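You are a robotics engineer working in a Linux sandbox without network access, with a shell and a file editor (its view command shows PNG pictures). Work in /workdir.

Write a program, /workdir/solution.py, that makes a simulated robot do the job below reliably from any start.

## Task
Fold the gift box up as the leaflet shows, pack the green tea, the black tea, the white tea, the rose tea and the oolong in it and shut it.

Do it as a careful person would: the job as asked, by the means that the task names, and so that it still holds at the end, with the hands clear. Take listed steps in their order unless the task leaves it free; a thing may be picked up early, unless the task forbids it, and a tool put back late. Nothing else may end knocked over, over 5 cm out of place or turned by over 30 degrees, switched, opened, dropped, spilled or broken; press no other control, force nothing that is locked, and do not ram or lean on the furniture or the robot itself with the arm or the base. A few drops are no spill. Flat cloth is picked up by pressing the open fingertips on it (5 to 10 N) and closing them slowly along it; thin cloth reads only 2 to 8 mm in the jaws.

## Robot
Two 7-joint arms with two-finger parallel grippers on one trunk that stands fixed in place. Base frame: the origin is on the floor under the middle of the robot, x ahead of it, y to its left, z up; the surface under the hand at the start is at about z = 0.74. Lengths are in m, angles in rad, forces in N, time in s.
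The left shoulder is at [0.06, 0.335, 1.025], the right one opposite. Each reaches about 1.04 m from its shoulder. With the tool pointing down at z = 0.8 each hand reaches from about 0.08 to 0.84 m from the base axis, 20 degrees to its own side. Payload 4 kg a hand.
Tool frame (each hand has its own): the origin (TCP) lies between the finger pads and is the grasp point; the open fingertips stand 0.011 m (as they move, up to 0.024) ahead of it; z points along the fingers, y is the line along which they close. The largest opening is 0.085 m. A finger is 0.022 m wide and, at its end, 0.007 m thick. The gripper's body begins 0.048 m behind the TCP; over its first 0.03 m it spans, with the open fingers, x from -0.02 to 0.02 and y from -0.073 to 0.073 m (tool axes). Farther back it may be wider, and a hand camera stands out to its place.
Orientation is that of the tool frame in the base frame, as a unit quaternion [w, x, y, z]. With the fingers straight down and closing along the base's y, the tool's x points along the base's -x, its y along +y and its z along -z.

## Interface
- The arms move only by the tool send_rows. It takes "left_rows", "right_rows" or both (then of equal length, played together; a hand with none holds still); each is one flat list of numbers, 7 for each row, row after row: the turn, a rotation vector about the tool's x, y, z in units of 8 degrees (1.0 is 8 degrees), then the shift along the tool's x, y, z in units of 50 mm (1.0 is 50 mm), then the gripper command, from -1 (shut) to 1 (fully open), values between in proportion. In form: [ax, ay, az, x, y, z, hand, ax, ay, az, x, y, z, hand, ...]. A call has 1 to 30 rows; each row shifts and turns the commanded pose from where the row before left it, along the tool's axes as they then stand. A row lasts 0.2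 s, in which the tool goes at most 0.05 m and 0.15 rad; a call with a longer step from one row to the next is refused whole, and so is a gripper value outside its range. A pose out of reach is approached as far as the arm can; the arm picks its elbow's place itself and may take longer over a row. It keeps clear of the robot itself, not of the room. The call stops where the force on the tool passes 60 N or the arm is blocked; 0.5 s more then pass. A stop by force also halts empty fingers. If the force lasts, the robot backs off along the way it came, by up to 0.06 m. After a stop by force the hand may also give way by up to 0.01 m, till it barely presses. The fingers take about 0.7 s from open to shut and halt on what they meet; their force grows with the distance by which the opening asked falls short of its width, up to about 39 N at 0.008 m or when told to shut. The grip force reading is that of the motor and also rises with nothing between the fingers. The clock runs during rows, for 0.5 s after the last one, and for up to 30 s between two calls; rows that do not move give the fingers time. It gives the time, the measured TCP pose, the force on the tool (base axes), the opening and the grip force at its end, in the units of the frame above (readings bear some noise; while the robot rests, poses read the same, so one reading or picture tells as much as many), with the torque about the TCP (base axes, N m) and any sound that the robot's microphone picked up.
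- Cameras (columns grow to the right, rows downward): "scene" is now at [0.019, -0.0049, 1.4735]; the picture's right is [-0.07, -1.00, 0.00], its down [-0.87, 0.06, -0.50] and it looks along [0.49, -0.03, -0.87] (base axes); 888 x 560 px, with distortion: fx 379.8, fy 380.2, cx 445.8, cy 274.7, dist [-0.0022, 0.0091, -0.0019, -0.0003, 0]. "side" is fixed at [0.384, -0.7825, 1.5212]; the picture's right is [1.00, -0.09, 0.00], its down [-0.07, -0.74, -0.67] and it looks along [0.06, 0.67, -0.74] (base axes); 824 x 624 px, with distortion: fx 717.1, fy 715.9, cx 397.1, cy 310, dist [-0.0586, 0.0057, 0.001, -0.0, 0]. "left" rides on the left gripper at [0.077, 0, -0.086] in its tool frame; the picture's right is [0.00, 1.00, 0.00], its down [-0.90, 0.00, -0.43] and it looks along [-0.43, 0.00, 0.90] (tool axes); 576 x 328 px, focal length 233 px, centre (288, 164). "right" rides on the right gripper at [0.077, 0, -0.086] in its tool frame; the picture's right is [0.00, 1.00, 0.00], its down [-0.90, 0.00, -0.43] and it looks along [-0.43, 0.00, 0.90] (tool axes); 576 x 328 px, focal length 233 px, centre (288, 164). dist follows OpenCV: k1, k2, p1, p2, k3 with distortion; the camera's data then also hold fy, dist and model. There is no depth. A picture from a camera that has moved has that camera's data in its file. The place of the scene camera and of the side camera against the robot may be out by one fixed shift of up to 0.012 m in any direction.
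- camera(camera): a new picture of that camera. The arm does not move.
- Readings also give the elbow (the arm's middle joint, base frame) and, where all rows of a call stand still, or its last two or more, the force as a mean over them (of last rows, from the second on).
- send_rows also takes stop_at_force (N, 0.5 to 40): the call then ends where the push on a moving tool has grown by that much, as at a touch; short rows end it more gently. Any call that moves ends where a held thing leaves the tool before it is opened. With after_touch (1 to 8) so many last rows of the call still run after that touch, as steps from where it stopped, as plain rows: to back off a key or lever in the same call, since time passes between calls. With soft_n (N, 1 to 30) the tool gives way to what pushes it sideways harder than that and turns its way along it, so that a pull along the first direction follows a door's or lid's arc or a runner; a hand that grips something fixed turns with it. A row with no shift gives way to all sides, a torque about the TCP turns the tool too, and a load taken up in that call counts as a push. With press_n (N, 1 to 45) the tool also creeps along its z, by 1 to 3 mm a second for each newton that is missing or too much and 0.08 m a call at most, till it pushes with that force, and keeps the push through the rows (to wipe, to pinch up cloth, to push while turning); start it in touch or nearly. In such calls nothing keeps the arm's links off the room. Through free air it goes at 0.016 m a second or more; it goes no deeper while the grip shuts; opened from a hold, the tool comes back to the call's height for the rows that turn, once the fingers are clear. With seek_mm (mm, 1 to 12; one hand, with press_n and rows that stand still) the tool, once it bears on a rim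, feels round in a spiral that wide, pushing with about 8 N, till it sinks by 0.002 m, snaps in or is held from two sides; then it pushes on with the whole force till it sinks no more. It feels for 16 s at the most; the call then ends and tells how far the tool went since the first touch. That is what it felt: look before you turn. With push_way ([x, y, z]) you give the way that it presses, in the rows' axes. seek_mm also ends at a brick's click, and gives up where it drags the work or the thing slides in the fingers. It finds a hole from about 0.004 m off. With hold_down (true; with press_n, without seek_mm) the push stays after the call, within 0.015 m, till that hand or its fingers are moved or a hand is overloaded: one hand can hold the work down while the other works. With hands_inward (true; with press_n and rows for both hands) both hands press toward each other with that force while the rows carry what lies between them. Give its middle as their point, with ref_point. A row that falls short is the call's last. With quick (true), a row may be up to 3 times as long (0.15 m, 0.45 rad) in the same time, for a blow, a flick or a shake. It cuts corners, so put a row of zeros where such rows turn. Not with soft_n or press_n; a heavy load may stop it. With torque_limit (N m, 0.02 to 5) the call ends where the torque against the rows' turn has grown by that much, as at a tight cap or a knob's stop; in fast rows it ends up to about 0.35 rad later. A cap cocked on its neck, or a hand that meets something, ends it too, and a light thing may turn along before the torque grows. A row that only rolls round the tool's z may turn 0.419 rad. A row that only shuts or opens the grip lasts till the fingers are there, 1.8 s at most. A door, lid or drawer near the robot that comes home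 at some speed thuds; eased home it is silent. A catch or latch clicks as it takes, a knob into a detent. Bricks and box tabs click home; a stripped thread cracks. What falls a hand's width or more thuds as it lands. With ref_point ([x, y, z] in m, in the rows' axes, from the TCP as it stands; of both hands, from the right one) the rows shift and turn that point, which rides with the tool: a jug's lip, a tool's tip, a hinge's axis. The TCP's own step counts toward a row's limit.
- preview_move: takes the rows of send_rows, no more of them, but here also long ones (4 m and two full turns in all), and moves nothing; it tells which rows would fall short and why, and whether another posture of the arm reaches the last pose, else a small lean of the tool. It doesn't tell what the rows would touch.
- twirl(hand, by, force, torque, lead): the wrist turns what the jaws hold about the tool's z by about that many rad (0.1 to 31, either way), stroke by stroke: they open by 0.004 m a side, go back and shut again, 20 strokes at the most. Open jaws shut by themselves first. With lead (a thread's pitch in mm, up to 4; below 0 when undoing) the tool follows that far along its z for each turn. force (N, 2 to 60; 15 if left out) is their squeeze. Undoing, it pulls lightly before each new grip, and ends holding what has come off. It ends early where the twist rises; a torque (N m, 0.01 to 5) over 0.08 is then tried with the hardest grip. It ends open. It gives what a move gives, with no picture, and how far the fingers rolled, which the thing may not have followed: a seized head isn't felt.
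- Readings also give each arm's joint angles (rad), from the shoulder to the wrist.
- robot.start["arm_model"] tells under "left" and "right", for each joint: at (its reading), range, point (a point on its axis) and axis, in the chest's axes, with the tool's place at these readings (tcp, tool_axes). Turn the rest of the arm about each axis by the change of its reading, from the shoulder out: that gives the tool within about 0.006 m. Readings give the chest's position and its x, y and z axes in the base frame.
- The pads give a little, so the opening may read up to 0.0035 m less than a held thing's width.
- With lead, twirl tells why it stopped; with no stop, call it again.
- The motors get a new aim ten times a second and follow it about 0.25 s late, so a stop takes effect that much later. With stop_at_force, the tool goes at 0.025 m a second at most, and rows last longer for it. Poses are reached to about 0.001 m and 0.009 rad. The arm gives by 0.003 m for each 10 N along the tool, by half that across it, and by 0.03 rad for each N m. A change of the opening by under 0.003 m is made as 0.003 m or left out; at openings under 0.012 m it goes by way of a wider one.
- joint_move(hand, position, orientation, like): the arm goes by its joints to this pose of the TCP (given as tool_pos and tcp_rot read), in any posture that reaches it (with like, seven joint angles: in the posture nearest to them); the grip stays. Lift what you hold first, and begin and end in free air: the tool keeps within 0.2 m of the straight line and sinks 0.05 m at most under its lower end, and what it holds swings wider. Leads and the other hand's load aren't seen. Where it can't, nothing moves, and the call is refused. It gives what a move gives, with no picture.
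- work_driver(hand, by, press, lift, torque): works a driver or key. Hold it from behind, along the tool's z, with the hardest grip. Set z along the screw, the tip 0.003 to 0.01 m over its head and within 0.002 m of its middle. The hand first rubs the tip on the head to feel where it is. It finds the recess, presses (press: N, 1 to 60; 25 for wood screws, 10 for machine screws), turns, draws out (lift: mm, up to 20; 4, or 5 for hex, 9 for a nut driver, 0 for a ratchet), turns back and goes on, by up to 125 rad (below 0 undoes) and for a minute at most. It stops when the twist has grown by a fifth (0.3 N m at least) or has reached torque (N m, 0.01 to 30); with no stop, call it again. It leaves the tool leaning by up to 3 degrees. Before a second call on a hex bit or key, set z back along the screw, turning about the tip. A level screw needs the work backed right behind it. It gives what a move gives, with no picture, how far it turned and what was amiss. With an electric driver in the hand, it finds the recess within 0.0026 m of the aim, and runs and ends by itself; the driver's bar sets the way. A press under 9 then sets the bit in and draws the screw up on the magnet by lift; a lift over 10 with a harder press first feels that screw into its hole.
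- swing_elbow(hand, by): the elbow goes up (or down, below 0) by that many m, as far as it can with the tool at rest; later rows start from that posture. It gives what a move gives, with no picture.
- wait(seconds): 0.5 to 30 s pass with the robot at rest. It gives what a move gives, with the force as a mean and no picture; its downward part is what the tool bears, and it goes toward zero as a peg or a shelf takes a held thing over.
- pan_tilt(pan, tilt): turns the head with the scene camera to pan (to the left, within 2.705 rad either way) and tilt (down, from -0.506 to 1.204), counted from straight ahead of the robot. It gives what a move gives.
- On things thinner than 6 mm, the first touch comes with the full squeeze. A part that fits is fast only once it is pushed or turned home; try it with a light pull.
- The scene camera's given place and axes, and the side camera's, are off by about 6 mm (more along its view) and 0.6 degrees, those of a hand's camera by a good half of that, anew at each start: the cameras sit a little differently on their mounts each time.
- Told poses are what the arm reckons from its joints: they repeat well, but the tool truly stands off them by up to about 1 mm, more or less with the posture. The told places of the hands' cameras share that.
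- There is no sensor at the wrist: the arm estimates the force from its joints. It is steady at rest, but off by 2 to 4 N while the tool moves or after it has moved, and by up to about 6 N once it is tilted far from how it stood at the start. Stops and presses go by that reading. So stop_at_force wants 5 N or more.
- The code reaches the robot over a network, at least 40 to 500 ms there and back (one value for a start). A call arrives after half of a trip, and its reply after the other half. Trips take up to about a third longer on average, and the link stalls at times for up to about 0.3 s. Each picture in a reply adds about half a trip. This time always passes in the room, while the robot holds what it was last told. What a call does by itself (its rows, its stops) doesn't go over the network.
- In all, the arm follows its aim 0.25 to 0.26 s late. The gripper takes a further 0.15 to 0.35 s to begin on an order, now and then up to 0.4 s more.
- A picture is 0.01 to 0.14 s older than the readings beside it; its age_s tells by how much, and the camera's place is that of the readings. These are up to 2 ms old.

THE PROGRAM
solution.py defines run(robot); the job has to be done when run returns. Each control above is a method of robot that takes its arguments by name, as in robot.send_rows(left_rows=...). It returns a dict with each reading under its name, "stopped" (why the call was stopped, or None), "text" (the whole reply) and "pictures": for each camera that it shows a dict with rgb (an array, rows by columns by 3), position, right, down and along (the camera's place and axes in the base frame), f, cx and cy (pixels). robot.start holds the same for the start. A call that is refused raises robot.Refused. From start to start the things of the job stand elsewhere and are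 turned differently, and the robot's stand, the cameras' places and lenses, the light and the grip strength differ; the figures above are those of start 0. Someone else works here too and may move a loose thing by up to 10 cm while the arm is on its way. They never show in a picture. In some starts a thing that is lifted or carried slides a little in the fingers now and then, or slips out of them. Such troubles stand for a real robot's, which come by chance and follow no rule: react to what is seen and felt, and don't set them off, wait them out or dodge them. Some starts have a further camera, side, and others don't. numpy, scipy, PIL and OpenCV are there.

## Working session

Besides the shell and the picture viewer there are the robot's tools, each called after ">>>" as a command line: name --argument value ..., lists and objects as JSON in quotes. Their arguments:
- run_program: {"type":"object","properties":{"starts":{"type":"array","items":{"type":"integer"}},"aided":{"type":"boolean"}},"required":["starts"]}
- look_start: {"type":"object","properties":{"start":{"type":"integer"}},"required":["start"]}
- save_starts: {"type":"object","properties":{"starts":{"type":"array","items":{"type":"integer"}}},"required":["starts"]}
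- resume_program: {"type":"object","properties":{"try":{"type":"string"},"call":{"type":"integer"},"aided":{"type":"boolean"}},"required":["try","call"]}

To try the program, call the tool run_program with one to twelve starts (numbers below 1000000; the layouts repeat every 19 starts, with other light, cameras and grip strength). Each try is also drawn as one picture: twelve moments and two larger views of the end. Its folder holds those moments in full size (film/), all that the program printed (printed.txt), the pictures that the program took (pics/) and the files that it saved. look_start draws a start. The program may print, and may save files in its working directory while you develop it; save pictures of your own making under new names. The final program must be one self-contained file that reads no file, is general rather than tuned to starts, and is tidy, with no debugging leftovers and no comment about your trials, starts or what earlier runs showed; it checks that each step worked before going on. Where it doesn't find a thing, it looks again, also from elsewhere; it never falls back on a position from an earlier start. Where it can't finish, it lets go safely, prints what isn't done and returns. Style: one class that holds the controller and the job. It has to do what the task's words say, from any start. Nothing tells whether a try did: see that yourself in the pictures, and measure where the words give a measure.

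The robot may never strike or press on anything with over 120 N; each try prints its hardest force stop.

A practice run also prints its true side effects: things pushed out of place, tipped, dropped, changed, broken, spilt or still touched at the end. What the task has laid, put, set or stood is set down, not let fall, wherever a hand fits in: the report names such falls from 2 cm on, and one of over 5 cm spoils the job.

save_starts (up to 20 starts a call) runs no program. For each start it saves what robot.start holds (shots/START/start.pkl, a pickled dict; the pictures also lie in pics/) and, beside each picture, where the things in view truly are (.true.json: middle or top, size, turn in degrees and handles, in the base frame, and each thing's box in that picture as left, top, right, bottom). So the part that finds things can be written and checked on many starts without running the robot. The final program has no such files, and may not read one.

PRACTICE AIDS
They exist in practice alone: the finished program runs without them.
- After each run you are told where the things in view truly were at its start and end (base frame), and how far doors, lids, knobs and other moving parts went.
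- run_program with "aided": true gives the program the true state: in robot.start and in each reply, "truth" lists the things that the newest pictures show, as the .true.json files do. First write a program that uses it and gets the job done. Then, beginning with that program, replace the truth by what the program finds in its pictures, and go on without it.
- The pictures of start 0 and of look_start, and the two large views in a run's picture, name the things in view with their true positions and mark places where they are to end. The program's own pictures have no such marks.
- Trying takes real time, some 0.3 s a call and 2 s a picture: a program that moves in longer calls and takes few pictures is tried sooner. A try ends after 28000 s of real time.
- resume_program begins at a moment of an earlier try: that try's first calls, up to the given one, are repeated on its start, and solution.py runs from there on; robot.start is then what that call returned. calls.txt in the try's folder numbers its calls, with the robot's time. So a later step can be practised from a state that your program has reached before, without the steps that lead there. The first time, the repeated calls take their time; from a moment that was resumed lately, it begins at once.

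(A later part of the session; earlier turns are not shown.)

View /workdir/pics/all0.png

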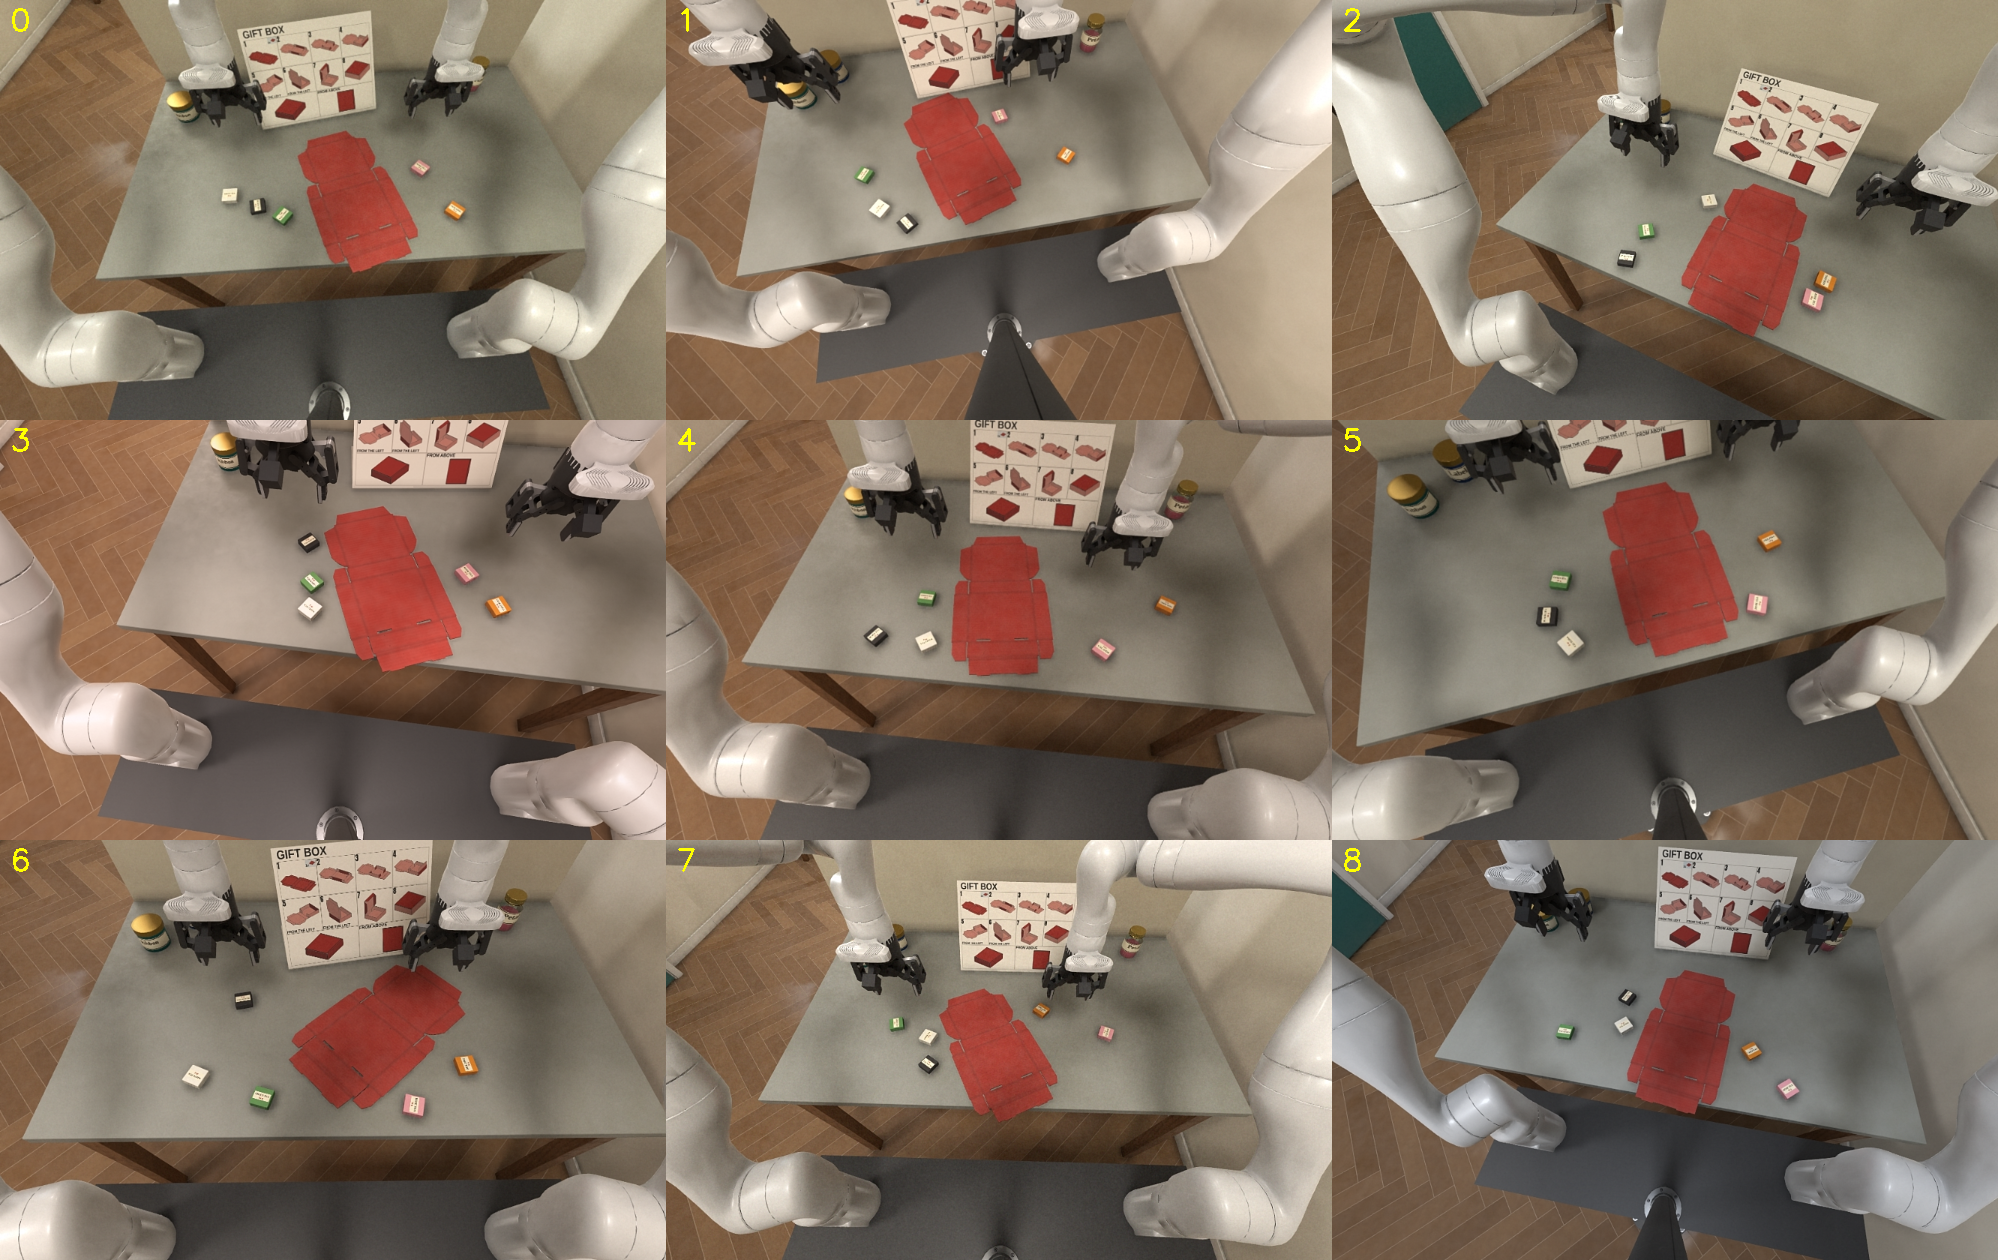

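View /workdir/pics/leaf2.png

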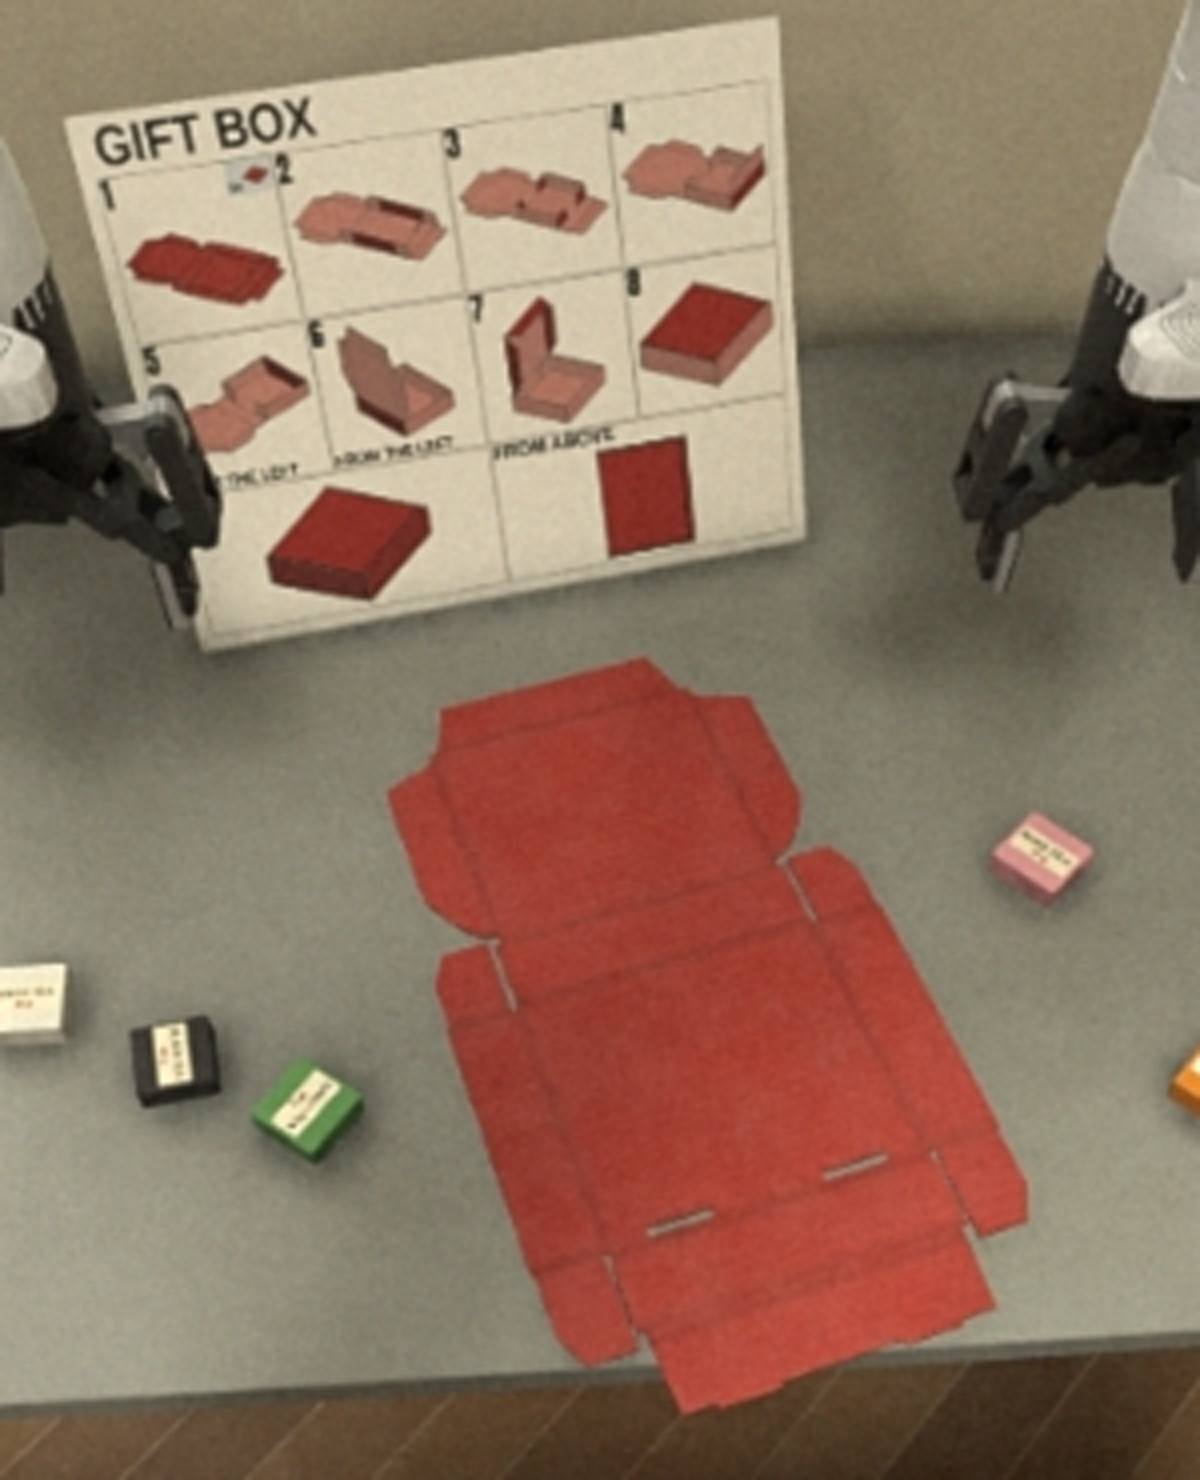

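View /workdir/pics/all9.png

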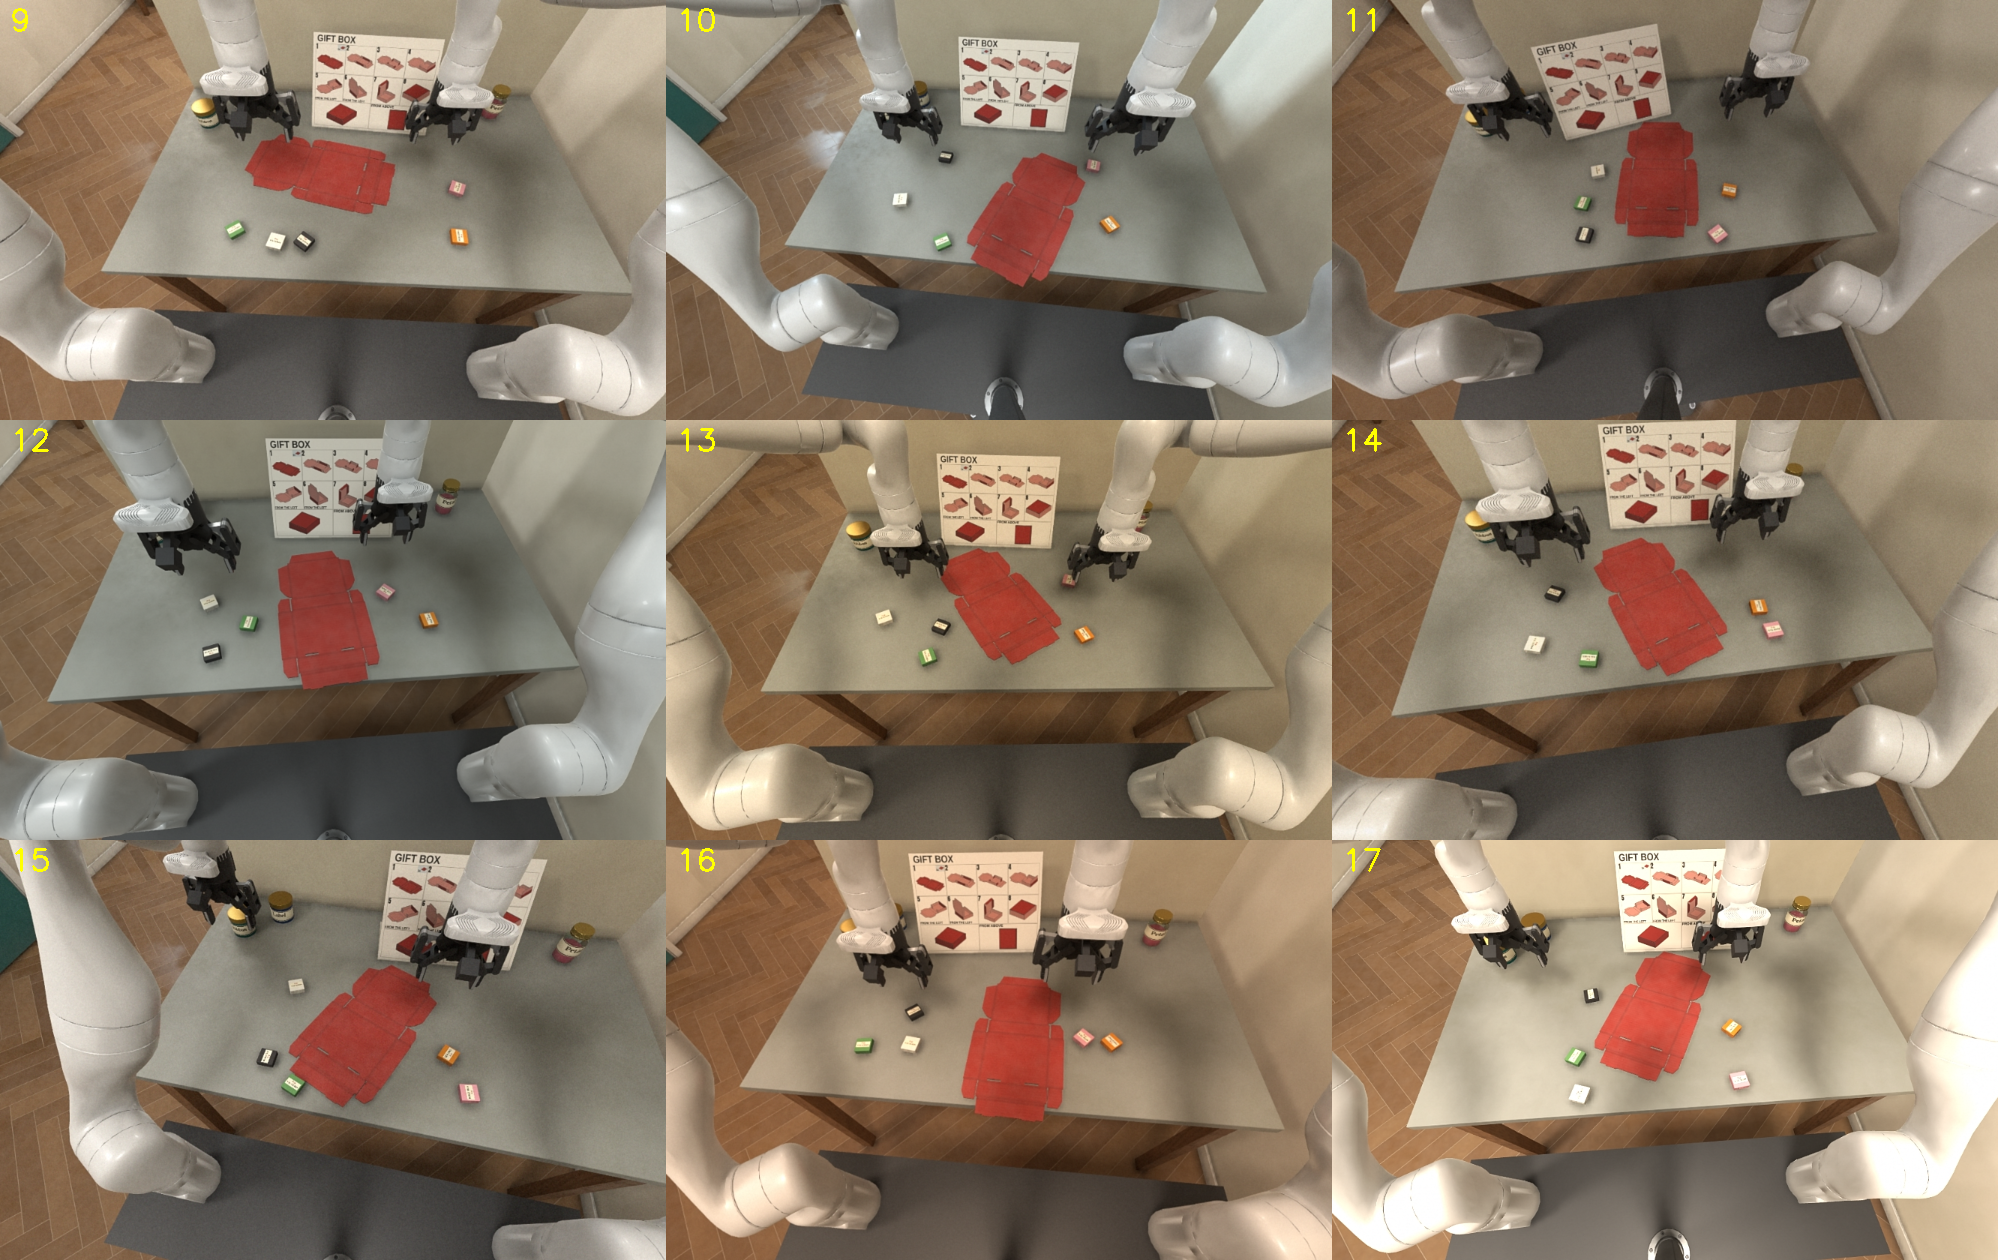

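```bash
cd /workdir; python3 -c "
import json,numpy as np
for s in range(19):
    T={}
    for c in ['scene','side','left','right']:
        for t in json.load(open(f'shots/{s}/pics/000_{c}.true.json'))['things']: T[t['name']]=t
    b=T['gift box']; 
    print(s,b['centre'],b['size'],b['yaw'],T.get('gift box inside',{}).get('size'), [ (n[:3],T[n]['centre'][:2],T[n]['size'][0],T[n]['size'][2]) for n in T if 'tea' in n or 'ool' in n])
    print('    ',[n.replace('gift box ','') for n in T if 'tea' not in n and 'ool' not in n])
"; python3 -c "import mujoco; print(mujoco.__version__)"; python3 -c "
import importlib.metadata as m
print([d.metadata['Name'] for d in m.distributions()])"
```

```text
0 [0.417, -0.114, 0.741] [0.183, 0.163, 0.003] -75.0 [0.156, 0.126] [('gre', [0.407, 0.112], 0.044, 0.017), ('bla', [0.443, 0.186], 0.044, 0.017), ('whi', [0.486, 0.273], 0.044, 0.017), ('ros', [0.55, -0.322], 0.044, 0.017), ('ool', [0.39, -0.39], 0.044, 0.017)]
     ['gift box', 'inside', 'right back ear', 'right side', 'right lid wing', 'back wall', 'left lid wing', 'left back ear', 'right front ear', 'lid', 'left side']
1 [0.433, 0.034, 0.741] [0.183, 0.163, 0.003] -72.0 [0.156, 0.126] [('gre', [0.457, 0.355], 0.044, 0.017), ('bla', [0.274, 0.229], 0.044, 0.017), ('whi', [0.334, 0.307], 0.044, 0.017), ('ros', [0.608, -0.102], 0.044, 0.017), ('ool', [0.417, -0.286], 0.044, 0.017)]
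     ['gift box', 'inside', 'right side', 'right front ear', 'left back ear', 'right back ear', 'front wall', 'left side', 'wall top', 'left lid wing', 'inner wall']
2 [0.479, 0.016, 0.741] [0.183, 0.163, 0.003] -94.0 [0.156, 0.126] [('gre', [0.466, 0.309], 0.044, 0.017), ('bla', [0.361, 0.317], 0.044, 0.017), ('whi', [0.653, 0.175], 0.044, 0.017), ('ros', [0.448, -0.171], 0.044, 0.017), ('ool', [0.514, -0.195], 0.044, 0.017)]
     ['gift box', 'inside', 'right side', 'right back ear', 'right front ear', 'right lid wing', 'left side', 'left front ear', 'back wall', 'left back ear', 'front wall']
3 [0.46, -0.075, 0.741] [0.183, 0.163, 0.003] -68.0 [0.156, 0.126] [('gre', [0.483, 0.139], 0.044, 0.017), ('bla', [0.61, 0.169], 0.044, 0.017), ('whi', [0.406, 0.132], 0.044, 0.017), ('ros', [0.56, -0.256], 0.044, 0.017), ('ool', [0.471, -0.329], 0.044, 0.017)]
     ['gift box', 'inside', 'right front ear', 'right side', 'right back ear', 'front wall', 'wall top', 'inner wall', 'left back ear', 'left side', 'back wall']
4 [0.508, 0.051, 0.741] [0.183, 0.163, 0.003] -83.0 [0.156, 0.126] [('gre', [0.543, 0.267], 0.044, 0.017), ('bla', [0.409, 0.375], 0.044, 0.017), ('whi', [0.403, 0.237], 0.044, 0.017), ('ros', [0.423, -0.22], 0.044, 0.017), ('ool', [0.581, -0.403], 0.044, 0.017)]
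     ['gift box', 'inside', 'right side', 'right front ear', 'right back ear', 'left side', 'left back ear', 'left front ear', 'front wall', 'wall top', 'right lid wing']
5 [0.409, -0.12, 0.741] [0.183, 0.163, 0.003] -89.0 [0.156, 0.126] [('gre', [0.479, 0.141], 0.044, 0.017), ('bla', [0.392, 0.185], 0.044, 0.017), ('whi', [0.311, 0.141], 0.044, 0.017), ('ros', [0.297, -0.299], 0.044, 0.017), ('ool', [0.458, -0.391], 0.044, 0.017)]
     ['gift box', 'inside', 'right back ear', 'right side', 'right lid wing', 'left back ear', 'left lid wing', 'back wall', 'left side', 'lid', 'right front ear']
6 [0.498, -0.086, 0.741] [0.183, 0.163, 0.003] -138.0 [0.156, 0.126] [('gre', [0.342, 0.153], 0.044, 0.017), ('bla', [0.624, 0.229], 0.044, 0.017), ('whi', [0.396, 0.31], 0.044, 0.017), ('ros', [0.32, -0.185], 0.044, 0.017), ('ool', [0.421, -0.323], 0.044, 0.017)]
     ['gift box', 'inside', 'right back ear', 'back wall', 'right side', 'right lid wing', 'lid', 'left front ear', 'left back ear', 'right front ear', 'front wall']
7 [0.453, 0.01, 0.741] [0.183, 0.163, 0.003] -64.0 [0.156, 0.126] [('gre', [0.583, 0.365], 0.044, 0.017), ('bla', [0.432, 0.232], 0.044, 0.017), ('whi', [0.533, 0.25], 0.044, 0.017), ('ros', [0.566, -0.332], 0.044, 0.017), ('ool', [0.658, -0.125], 0.044, 0.017)]
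     ['gift box', 'inside', 'right side', 'right front ear', 'right back ear', 'left back ear', 'left lid wing', 'front wall', 'wall top', 'back wall', 'left side']
8 [0.355, 0.021, 0.741] [0.183, 0.163, 0.003] -96.0 [0.156, 0.126] [('gre', [0.353, 0.386], 0.044, 0.017), ('bla', [0.516, 0.228], 0.044, 0.017), ('whi', [0.408, 0.212], 0.044, 0.017), ('ros', [0.289, -0.293], 0.044, 0.017), ('ool', [0.39, -0.188], 0.044, 0.017)]
     ['gift box', 'inside', 'right lid wing', 'right back ear', 'lid', 'right side', 'back wall', 'left back ear', 'left side', 'lid flap', 'left lid wing']
9 [0.619, 0.017, 0.741] [0.183, 0.163, 0.003] -13.0 [0.156, 0.126] [('gre', [0.39, 0.313], 0.044, 0.017), ('bla', [0.362, 0.109], 0.044, 0.017), ('whi', [0.357, 0.188], 0.044, 0.017), ('ros', [0.565, -0.356], 0.044, 0.017), ('ool', [0.394, -0.329], 0.044, 0.017)]
     ['gift box', 'inside', 'inner wall', 'wall top', 'left front ear', 'front wall', 'right front ear', 'left back ear', 'left side', 'left lid wing', 'right side']
10 [0.394, -0.016, 0.741] [0.183, 0.163, 0.003] -113.0 [0.156, 0.126] [('gre', [0.31, 0.222], 0.044, 0.017), ('bla', [0.645, 0.282], 0.044, 0.017), ('whi', [0.444, 0.392], 0.044, 0.017), ('ros', [0.656, -0.258], 0.044, 0.017), ('ool', [0.42, -0.289], 0.044, 0.017)]
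     ['gift box', 'inside', 'left side', 'left front ear', 'right back ear', 'right side', 'left back ear', 'right lid wing', 'back wall', 'lid', 'right front ear']
11 [0.498, -0.049, 0.741] [0.183, 0.163, 0.003] -99.0 [0.156, 0.126] [('gre', [0.467, 0.197], 0.044, 0.017), ('bla', [0.356, 0.189], 0.044, 0.017), ('whi', [0.59, 0.148], 0.044, 0.017), ('ros', [0.307, -0.209], 0.044, 0.017), ('ool', [0.455, -0.281], 0.044, 0.017)]
     ['gift box', 'inside', 'right side', 'right back ear', 'right front ear', 'left front ear', 'left side', 'left back ear', 'right lid wing', 'back wall', 'front wall']
12 [0.471, -0.014, 0.741] [0.183, 0.163, 0.003] -84.0 [0.156, 0.126] [('gre', [0.501, 0.21], 0.044, 0.017), ('bla', [0.411, 0.303], 0.044, 0.017), ('whi', [0.583, 0.335], 0.044, 0.017), ('ros', [0.588, -0.208], 0.044, 0.017), ('ool', [0.475, -0.318], 0.044, 0.017)]
     ['gift box', 'inside', 'right side', 'right back ear', 'right front ear', 'back wall', 'right lid wing', 'front wall', 'left side', 'wall top', 'lid']
13 [0.57, -0.022, 0.741] [0.183, 0.163, 0.003] -59.0 [0.156, 0.126] [('gre', [0.402, 0.208], 0.044, 0.017), ('bla', [0.506, 0.18], 0.044, 0.017), ('whi', [0.541, 0.363], 0.044, 0.017), ('ros', [0.693, -0.244], 0.044, 0.017), ('ool', [0.472, -0.256], 0.044, 0.017)]
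     ['gift box', 'inside', 'right front ear', 'left back ear', 'left side', 'inner wall', 'wall top', 'front wall', 'right side', 'left lid wing', 'left front ear']
14 [0.509, -0.079, 0.741] [0.183, 0.163, 0.003] -70.0 [0.156, 0.126] [('gre', [0.389, 0.137], 0.044, 0.017), ('bla', [0.615, 0.236], 0.044, 0.017), ('whi', [0.449, 0.278], 0.044, 0.017), ('ros', [0.41, -0.363], 0.044, 0.017), ('ool', [0.49, -0.346], 0.044, 0.017)]
     ['gift box', 'inside', 'right front ear', 'right side', 'front wall', 'wall top', 'inner wall', 'right back ear', 'left side', 'left back ear', 'left front ear']
15 [0.473, 0.062, 0.741] [0.183, 0.163, 0.003] -115.0 [0.156, 0.126] [('gre', [0.31, 0.189], 0.044, 0.017), ('bla', [0.372, 0.278], 0.044, 0.017), ('whi', [0.63, 0.269], 0.044, 0.017), ('ros', [0.376, -0.242], 0.044, 0.017), ('ool', [0.477, -0.191], 0.044, 0.017)]
     ['gift box', 'inside', 'right side', 'right back ear', 'right front ear', 'left front ear', 'back wall', 'right lid wing', 'left side', 'front wall', 'lid']
16 [0.452, 0.014, 0.741] [0.183, 0.163, 0.003] -92.0 [0.156, 0.126] [('gre', [0.455, 0.45], 0.044, 0.017), ('bla', [0.587, 0.334], 0.044, 0.017), ('whi', [0.47, 0.315], 0.044, 0.017), ('ros', [0.53, -0.178], 0.044, 0.017), ('ool', [0.521, -0.257], 0.044, 0.017)]
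     ['gift box', 'inside', 'left side', 'left back ear', 'left front ear', 'right side', 'right back ear', 'right front ear', 'back wall', 'front wall', 'left lid wing']
17 [0.527, 0.014, 0.741] [0.183, 0.163, 0.003] -114.0 [0.156, 0.126] [('gre', [0.424, 0.232], 0.044, 0.017), ('bla', [0.647, 0.199], 0.044, 0.017), ('whi', [0.309, 0.211], 0.044, 0.017), ('ros', [0.318, -0.223], 0.044, 0.017), ('ool', [0.488, -0.233], 0.044, 0.017)]
     ['gift box', 'inside', 'right back ear', 'right side', 'left front ear', 'right lid wing', 'left side', 'back wall', 'right front ear', 'lid', 'left back ear']
18 [0.412, -0.052, 0.741] [0.183, 0.163, 0.003] -113.0 [0.156, 0.126] [('gre', [0.31, 0.178], 0.044, 0.017), ('bla', [0.507, 0.142], 0.044, 0.017), ('whi', [0.352, 0.285], 0.044, 0.017), ('ros', [0.474, -0.292], 0.044, 0.017), ('ool', [0.382, -0.263], 0.044, 0.017)]
     ['gift box', 'inside', 'right lid wing', 'right back ear', 'lid', 'lid flap', 'back wall', 'left side', 'left front ear', 'right side', 'left back ear']
3.10.0
['opencv-python-headless', 'PyOpenGL', 'scipy', 'pillow', 'fsspec', 'numpy', 'absl-py', 'glfw', 'mujoco', 'etils', 'typing_extensions', 'importlib_resources', 'zipp']
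```

```bash
cd /workdir; cat > geo.py <<'E'
import json,numpy as np,collections
acc=collections.defaultdict(lambda: collections.defaultdict(list))
for s in range(19):
    T={}
    for c in ['scene','side','left','right']:
        for t in json.load(open(f'shots/{s}/pics/000_{c}.true.json'))['things']: T[t['name']]=t
    b=T['gift box']; a=np.radians(b['yaw']+90); c=np.array(b['centre']); c[2]=0.74
    R=np.array([[np.cos(a),np.sin(a),0],[-np.sin(a),np.cos(a),0],[0,0,1]])
    for n,t in T.items():
        if 'pivot' in t:
            acc[n]['centre'].append(R@(t['centre']-c)); acc[n]['pivot'].append(R@(t['pivot']-c)); acc[n]['axis'].append(R@t['axis'])
            if 'handles' in t: acc[n]['handle'].append(R@(t['handles'][0]-c))
            acc[n]['so'].append(t['shut_open'])
        if 'inside' in n: acc[n]['top'].append(R@(t['top']-c))
np.set_printoptions(precision=1,suppress=True)
for n in acc:
    print(n, {k:(np.mean(v,0)*(1000 if k not in('so','axis') else 1)).round(1).tolist() for k,v in acc[n].items()}, len(acc[n].get('centre',[])))
E
python3 geo.py; python3 - <<'E'
import os
for gl in ['osmesa','egl']:
    os.system(f"MUJOCO_GL={gl} python3 -c \"import mujoco; m=mujoco.MjModel.from_xml_string('<mujoco/>'); r=mujoco.Renderer(m); print('{gl} ok')\" 2>&1 | tail -1")
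E
```

```text
gift box inside {'top': [1.9, 0.0, 3.0]} 0
gift box right back ear {'centre': [102.4, -113.1, 1.0], 'pivot': [78.1, -113.8, 1.0], 'axis': [-0.0, -1.0, 0.0], 'handle': [120.6, -108.9, 1.0], 'so': [90.0, 0.0]} 17
gift box right side {'centre': [-0.2, -113.1, 1.0], 'pivot': [-0.1, -91.4, 1.0], 'axis': [-1.0, 0.0, 0.0], 'so': [90.0, 0.0]} 19
gift box right lid wing {'centre': [203.9, -103.4, 1.0], 'pivot': [201.2, -87.1, 1.0], 'axis': [-1.0, -0.0, 0.0], 'handle': [213.6, -114.0, 1.0], 'so': [90.0, 0.0]} 12
gift box back wall {'centre': [103.3, -0.4, 1.0], 'pivot': [81.5, -0.2, 1.0], 'axis': [-0.0, -1.0, 0.0], 'so': [90.0, 0.0]} 14
gift box left lid wing {'centre': [204.4, 102.6, 1.0], 'pivot': [201.8, 86.1, 1.0], 'axis': [1.0, -0.0, 0.0], 'handle': [214.1, 113.2, 1.0], 'so': [90.0, 0.0]} 8
gift box left back ear {'centre': [102.8, 112.7, 1.0], 'pivot': [78.5, 113.6, 1.0], 'axis': [-0.0, -1.0, 0.0], 'handle': [121.0, 104.0, 1.0], 'so': [90.0, 0.0]} 17
gift box right front ear {'centre': [-105.5, -112.7, 1.0], 'pivot': [-78.3, -113.5, 1.0], 'axis': [0.0, 1.0, 0.0], 'handle': [-126.4, -108.5, 1.0], 'so': [90.0, 0.0]} 17
gift box lid {'centre': [201.2, -0.3, 1.0], 'pivot': [124.5, -0.2, 1.0], 'axis': [-0.0, -1.0, 0.0], 'so': [90.0, 0.0]} 9
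gift box left side {'centre': [0.4, 113.2, 1.0], 'pivot': [0.3, 91.4, 1.0], 'axis': [1.0, -0.0, 0.0], 'so': [90.0, 0.0]} 18
gift box front wall {'centre': [-103.2, 0.1, 1.0], 'pivot': [-81.5, 0.3, 1.0], 'axis': [0.0, 1.0, 0.0], 'so': [90.0, 0.0]} 13
gift box wall top {'centre': [-128.1, 0.5, 1.0], 'pivot': [-124.5, 0.6, 1.0], 'axis': [0.0, 1.0, 0.0], 'so': [90.0, 0.0]} 8
gift box inner wall {'centre': [-152.3, 0.8, 1.0], 'pivot': [-131.2, 1.0, 1.0], 'axis': [0.0, 1.0, 0.0], 'handle': [-165.4, 0.8, 1.0], 'so': [90.0, 0.0]} 5
gift box left front ear {'centre': [-105.1, 113.0, 1.0], 'pivot': [-78.1, 114.0, 1.0], 'axis': [0.0, 1.0, 0.0], 'handle': [-126.0, 104.3, 1.0], 'so': [90.0, 0.0]} 12
gift box lid flap {'centre': [294.8, -1.5, 1.0], 'pivot': [278.0, -1.1, 1.0], 'axis': [-0.0, -1.0, 0.0], 'handle': [304.6, -1.1, 1.0], 'so': [90.0, 0.0]} 2
AttributeError: 'NoneType' object has no attribute 'glGetError'
AttributeError: 'NoneType' object has no attribute 'eglQueryString'
```

```bash
mkdir -p /workdir/dev; cd /workdir/dev; cat > lib.py <<'E'
import numpy as np, cv2, pickle, json
from scipy.spatial.transform import Rotation as Rot
np.set_printoptions(precision=4,suppress=True,linewidth=200)
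def q2R(q): return Rot.from_quat([q[1],q[2],q[3],q[0]]).as_matrix()
def R2q(R):
    x,y,z,w=Rot.from_matrix(R).as_quat(); return [float(w),float(x),float(y),float(z)]
def rv(v): return Rot.from_rotvec(v).as_matrix()
def unit(v): v=np.asarray(v,float); return v/np.linalg.norm(v)
def Rz(d): return rv([0,0,np.radians(d)])
def Rx(d): return rv([np.radians(d),0,0])
def Ry(d): return rv([0,np.radians(d),0])
def frame(z,x):
    z=unit(z); x=np.asarray(x,float); x=unit(x-z*(x@z)); return np.column_stack([x,np.cross(z,x),z])
DOWN=frame([0,0,-1],[-1,0,0])
class Bot:
    def __init__(s,robot):
        s.r=robot; s.last=robot.start; s.n=0
        s.g={h:float(np.clip(s.last[h+'_grip_width']/0.085*2-1,-1,1)) for h in('left','right')}
    def pose(s,h): return np.array(s.last[h+'_tool_pos']),q2R(s.last[h+'_tcp_rot'])
    def rows(s,h,way,n=None,v=0.045,w=0.14):
        p,R=s.pose(h); out=[]
        for wp in way:
            p1=p if wp[0] is None else np.asarray(wp[0],float); R1=R if wp[1] is None else wp[1]
            if len(wp)>2 and wp[2] is not None: s.g[h]=float(np.clip(wp[2]/0.085*2-1,-1,1))
            d=Rot.from_matrix(R.T@R1).as_rotvec()
            k=max(1,int(np.ceil(max(np.linalg.norm(p1-p)/v,np.linalg.norm(d)/w))),wp[3] if len(wp)>3 else 1)
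            st=(p1-p)/k
            for i in range(k):
                out.append(list(d/k/np.radians(8))+list(R.T@st/0.05)+[s.g[h]]); R=R@rv(d/k)
            p,R=p1,R1
        return out
    def go(s,left=None,right=None,v=0.045,w=0.14,**kw):
        rr={h:s.rows(h,way,v=v,w=w) for h,way in(('left',left),('right',right)) if way}
        n=max(len(x) for x in rr.values())
        for h in rr: rr[h]+=[[0]*6+[s.g[h]]]*(n-len(rr[h]))
        for i in range(0,n,30):
            s.last=s.r.send_rows(**{h+'_rows':[float(a) for r in x[i:i+30] for a in r] for h,x in rr.items()},**kw)
            if s.last['stopped']: print('  STOP',s.last['stopped']); break
        return s.last
    def pic(s,c):
        r=s.r.camera(camera=c); return r['pictures'][c]
    def show(s,tag=''):
        l=s.last
        print(tag,'t',l['time_s'],*[f"| {h[0]} {np.array(l[h+'_tool_pos'])} F{np.round(l[h+'_force'],1)} w{l[h+'_grip_width']}" for h in('left','right')],l.get('sound',''))
E
cat > mk.sh <<'E'
#!/bin/bash
cd /workdir/dev; cat lib.py "$@" > ../solution.py; python3 -m py_compile ../solution.py
E
chmod +x mk.sh
cat > e1.py <<'E'
def run(robot):
    import os
    print(os.getcwd(), [a for a in dir(robot) if not a.startswith('_')])
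    b=Bot(robot)
    r=b.go(left=[([0.35,0.3,1.05],DOWN)],right=[([0.45,-0.11,0.92],Rz(15)@DOWN)])
    print(r['text']); print(list(r), list(r['pictures']))
    b.show(); print(b.pose('right')[1],Rz(15)@DOWN)
    r=robot.camera(camera='right'); print(r['text'],list(r))
    b.go(right=[([0.62,-0.06,0.92],Rz(15)@DOWN)]); b.show(); b.pic('right')
    b.go(right=[([0.68,-0.0,0.93],Rz(10)@Ry(-40)@DOWN)]); b.show(); b.pic('right')
    b.go(right=[([0.74,0.06,0.98],Rz(10)@Ry(-40)@DOWN)]); b.show(); b.pic('right')
    b.go(right=[([0.74,-0.06,0.98],Rz(10)@Ry(-40)@DOWN)]); b.show(); b.pic('right')
    b.go(right=[([0.72,0.06,0.90],Rz(10)@Ry(-40)@DOWN)]); b.show(); b.pic('right')
    b.go(right=[([0.45,-0.3,1.0],DOWN)]); b.show()
    b.pic('scene')
E
./mk.sh e1.py
```

```text
(no output)
```

>>> run_program --starts '[0]' --aided true

```text
start 0: the program ran to its end; ended at 16 s after 14 calls; force stops 0; side effects: none; picture: runs/002_start0/film.png
truly, at the start (base frame, m): gift box middle [0.417, -0.114, 0.741], turned -75.0 degrees; green tea middle [0.407, 0.112, 0.748], turned 142.0 degrees; gift box inside top [0.419, -0.114, 0.743], turned -75.0 degrees; black tea middle [0.443, 0.186, 0.748], turned -170.0 degrees; white tea middle [0.486, 0.273, 0.748], turned -89.0 degrees; rose tea middle [0.55, -0.322, 0.748], turned -137.0 degrees; oolong middle [0.39, -0.39, 0.748], turned -135.0 degrees; gift box right back ear middle [0.546, -0.196, 0.741], turned to 0.0 degrees (shut 90.0, open 0.0); gift box right side middle [0.447, -0.223, 0.741], turned to 0.0 degrees (shut 90.0, open 0.0); gift box right lid wing middle [0.641, -0.16, 0.741], turned to 0.0 degrees (shut 90.0, open 0.0); gift box back wall middle [0.517, -0.087, 0.741],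 turned to -0.0 degrees (shut 90.0, open 0.0); gift box left lid wing middle [0.587, 0.039, 0.741], turned to 0.0 degrees (shut 90.0, open 0.0); gift box left back ear middle [0.486, 0.022, 0.741], turned to 0.0 degrees (shut 90.0, open 0.0); gift box right front ear middle [0.345, -0.251, 0.741], turned to -0.0 degrees (shut 90.0, open 0.0); gift box lid middle [0.611, -0.061, 0.741], turned to 0.0 degrees (shut 90.0, open 0.0); gift box left side middle [0.387, -0.005, 0.741], turned to 0.0 degrees (shut 90.0, open 0.0)
truly, at the end (base frame, m): gift box middle [0.417, -0.114, 0.741], turned -75.0 degrees; green tea middle [0.407, 0.112, 0.748], turned 142.0 degrees; gift box inside top [0.419, -0.114, 0.743], turned -75.0 degrees; black tea middle [0.443, 0.186, 0.748], turned -170.0 degrees; white tea middle [0.486, 0.273, 0.748], turned -89.0 degrees; rose tea middle [0.55, -0.322, 0.748], turned -137.0 degrees; oolong middle [0.39, -0.39, 0.748], turned -135.0 degrees; gift box right side middle [0.447, -0.223, 0.741], turned to 0.0 degrees (shut 90.0, open 0.0); gift box right front ear middle [0.345, -0.251, 0.741], turned to -0.0 degrees (shut 90.0, open 0.0); gift box right back ear middle [0.546, -0.196, 0.741], turned to 0.0 degrees (shut 90.0, open 0.0); gift box front wall middle [0.317, -0.141, 0.741], turned to -0.0 degrees (shut 90.0, open 0.0); gift box wall top middle [0.293, -0.148, 0.741], turned to -0.0 degrees (shut 90.0, open 0.0); gift box back wall middle [0.517, -0.087, 0.741], turned to -0.0 degrees (shut 90.0, open 0.0); gift box inner wall middle [0.27, -0.154, 0.741], turned to -0.0 degrees (shut 90.0, open 0.0); gift box right lid wing middle [0.641, -0.16, 0.741], turned to 0.0 degrees (shut 90.0, open 0.0); gift box lid middle [0.611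, -0.061, 0.741], turned to 0.0 degrees (shut 90.0, open 0.0)
truly, parts that move: gift box right back ear turns from 90 (shut) to 0 (open) degrees: 0 at the start, 0 to 0 on the way, 0 at the end; gift box right side turns from 90 (shut) to 0 (open) degrees: 0 at the start, 0 to 0 on the way, 0 at the end; gift box right lid wing turns from 90 (shut) to 0 (open) degrees: 0 at the start, 0 to 0 on the way, 0 at the end; gift box back wall turns from 90 (shut) to 0 (open) degrees: -0 at the start, -0 to -0 on the way, -0 at the end; gift box left lid wing turns from 90 (shut) to 0 (open) degrees: 0 at the start, 0 to 0 on the way, 0 at the end; gift box left back ear turns from 90 (shut) to 0 (open) degrees: 0 at the start, 0 to 0 on the way, 0 at the end; gift box right front ear turns from 90 (shut) to 0 (open) degrees: -0 at the start, -0 to -0 on the way, -0 at the end; gift box lid turns from 90 (shut) to 0 (open) degrees: 0 at the start, 0 to 0 on the way, 0 at the end
/workdir/runs/002_start0 ['Refused', 'start']
time_s: 2.4
left_tool_pos: [0.3503, 0.2994, 1.0504]
left_tcp_rot: [0.0, 0.0, 1.0, 0.001]
left_force: [0.1, 0.7, 0.7]
left_ft_torque: [-0.03, -0.03, 0.1]
left_grip_width: 0.0853
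left_grip_force: 0.1
left_joint angles: [-0.497, -0.012, -0.583, 1.857, -0.005, 1.295, 3.056]
left_elbow: [0.0489, 0.3311, 1.4448]
right_tool_pos: [0.4507, -0.1109, 0.92]
right_tcp_rot: [0.0, -0.131, 0.991, -0.001]
right_force: [0.1, -0.3, -1.1]
right_ft_torque: [0.11, 0.04, -0.04]
right_grip_width: 0.0853
right_grip_force: 0.1
right_joint angles: [-0.14, 0.723, -1.094, 1.67, 0.688, 1.187, 2.276]
right_elbow: [0.3301, -0.3771, 1.344]
left joints allow a turn about the tool's z of: [0.0, -6.109]
right joints allow a turn about the tool's z of: [6.283, -1.222]
chest position: [0.0001, -0.0001, 1.0249]
chest axes: [[1.0, 0.0, 0.0], [0.0, 1.0, 0.0], [0.0, 0.0, 1.0]]
head pan, tilt: [-0.065, 1.052]
['stopped', 'text', 'time_s', 'left_tool_pos', 'left_tcp_rot', 'left_force', 'left_ft_torque', 'left_grip_width', 'left_grip_force', 'left_joint angles', 'left_elbow', 'right_tool_pos', 'right_tcp_rot', 'right_force', 'right_ft_torque', 'right_grip_width', 'right_grip_force', 'right_joint angles', 'right_elbow', "left joints allow a turn about the tool's z of", "right joints allow a turn about the tool's z of", 'chest position', 'chest axes', 'head pan, tilt', 'truth', 'pictures'] []
 t 2.4 | l [0.3503 0.2994 1.0504] F[0.1 0.7 0.7] w0.0853 | r [ 0.4507 -0.1109  0.92  ] F[ 0.1 -0.3 -1.1] w0.0853 
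[[-0.9657 -0.2598  0.0003]
 [-0.2598  0.9656 -0.002 ]
 [ 0.0003 -0.002  -1.    ]] [[-0.9659 -0.2588  0.    ]
 [-0.2588  0.9659  0.    ]
 [ 0.      0.     -1.    ]]
taken ['stopped', 'text', 'taken', 'truth', 'pictures']
 t 3.9 | l [0.351  0.2997 1.0504] F[0.5 1.4 0.6] w0.0853 | r [ 0.62   -0.0598  0.9194] F[-0.2  0.4 -1.4] w0.0853 
 t 6.0 | l [0.3509 0.2996 1.0504] F[0.7 0.9 0.7] w0.0853 | r [ 0.6798 -0.0003  0.9316] F[-0.3  0.7  0.9] w0.0853 
 t 8.1 | l [0.3509 0.2996 1.0504] F[0.6 0.9 0.7] w0.0853 | r [0.74   0.0604 0.9807] F[-0.9  0.5  0.4] w0.0853 
 t 10.2 | l [0.3508 0.2996 1.0504] F[0.6 0.7 0.7] w0.0853 | r [ 0.7397 -0.0581  0.9783] F[-2.   0.4  1.2] w0.0853 
 t 12.5 | l [0.3509 0.2995 1.0504] F[0.8 0.8 0.5] w0.0853 | r [0.7206 0.0582 0.9003] F[-1.  -0.7  0.5] w0.0853 
 t 15.4 | l [0.3509 0.2996 1.0504] F[0.9 0.8 0. ] w0.0853 | r [ 0.4489 -0.2997  1.0004] F[-0.6 -0.2  0.2] w0.0853
```

```bash
cd /workdir/runs/002_start0; ls . pics film; cat calls.txt; python3 -c "
import cv2,glob,numpy as np
f=sorted(glob.glob('pics/*right.png')); print(f)
ims=[cv2.resize(cv2.imread(x),None,fx=1.7,fy=1.7,interpolation=cv2.INTER_CUBIC) for x in f[-6:]]
cv2.imwrite('/workdir/pics/t.png',np.vstack([np.hstack(ims[i:i+2]) for i in (0,2,4)]))"
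```

```text
.:
calls.txt
film
film.png
pics
printed.txt
solution.py

film:
00_0s.png
01_0s.png
02_6s.png
03_6s.png
04_6s.png
05_12s.png
06_12s.png
07_16s.png
08_16s.png
09_16s.png
10_16s.png
11_16s.png

pics:
000_left.json
000_left.png
000_right.json
000_right.png
000_scene.json
000_scene.png
000_side.json
000_side.png
002_right.json
002_right.png
004_right.json
004_right.png
007_right.json
007_right.png
009_right.json
009_right.png
011_right.json
011_right.png
014_right.json
014_right.png
016_scene.json
016_scene.png
1 2.4 s send_rows
2 2.5 s camera
3 3.9 s send_rows
4 4.0 s camera
5 6.0 s send_rows
6 6.1 s camera
7 8.1 s send_rows
8 8.2 s camera
9 10.2 s send_rows
10 10.3 s camera
11 12.5 s send_rows
12 12.6 s camera
13 15.4 s send_rows
14 15.5 s camera
['pics/000_right.png', 'pics/002_right.png', 'pics/004_right.png', 'pics/007_right.png', 'pics/009_right.png', 'pics/011_right.png', 'pics/014_right.png']
```

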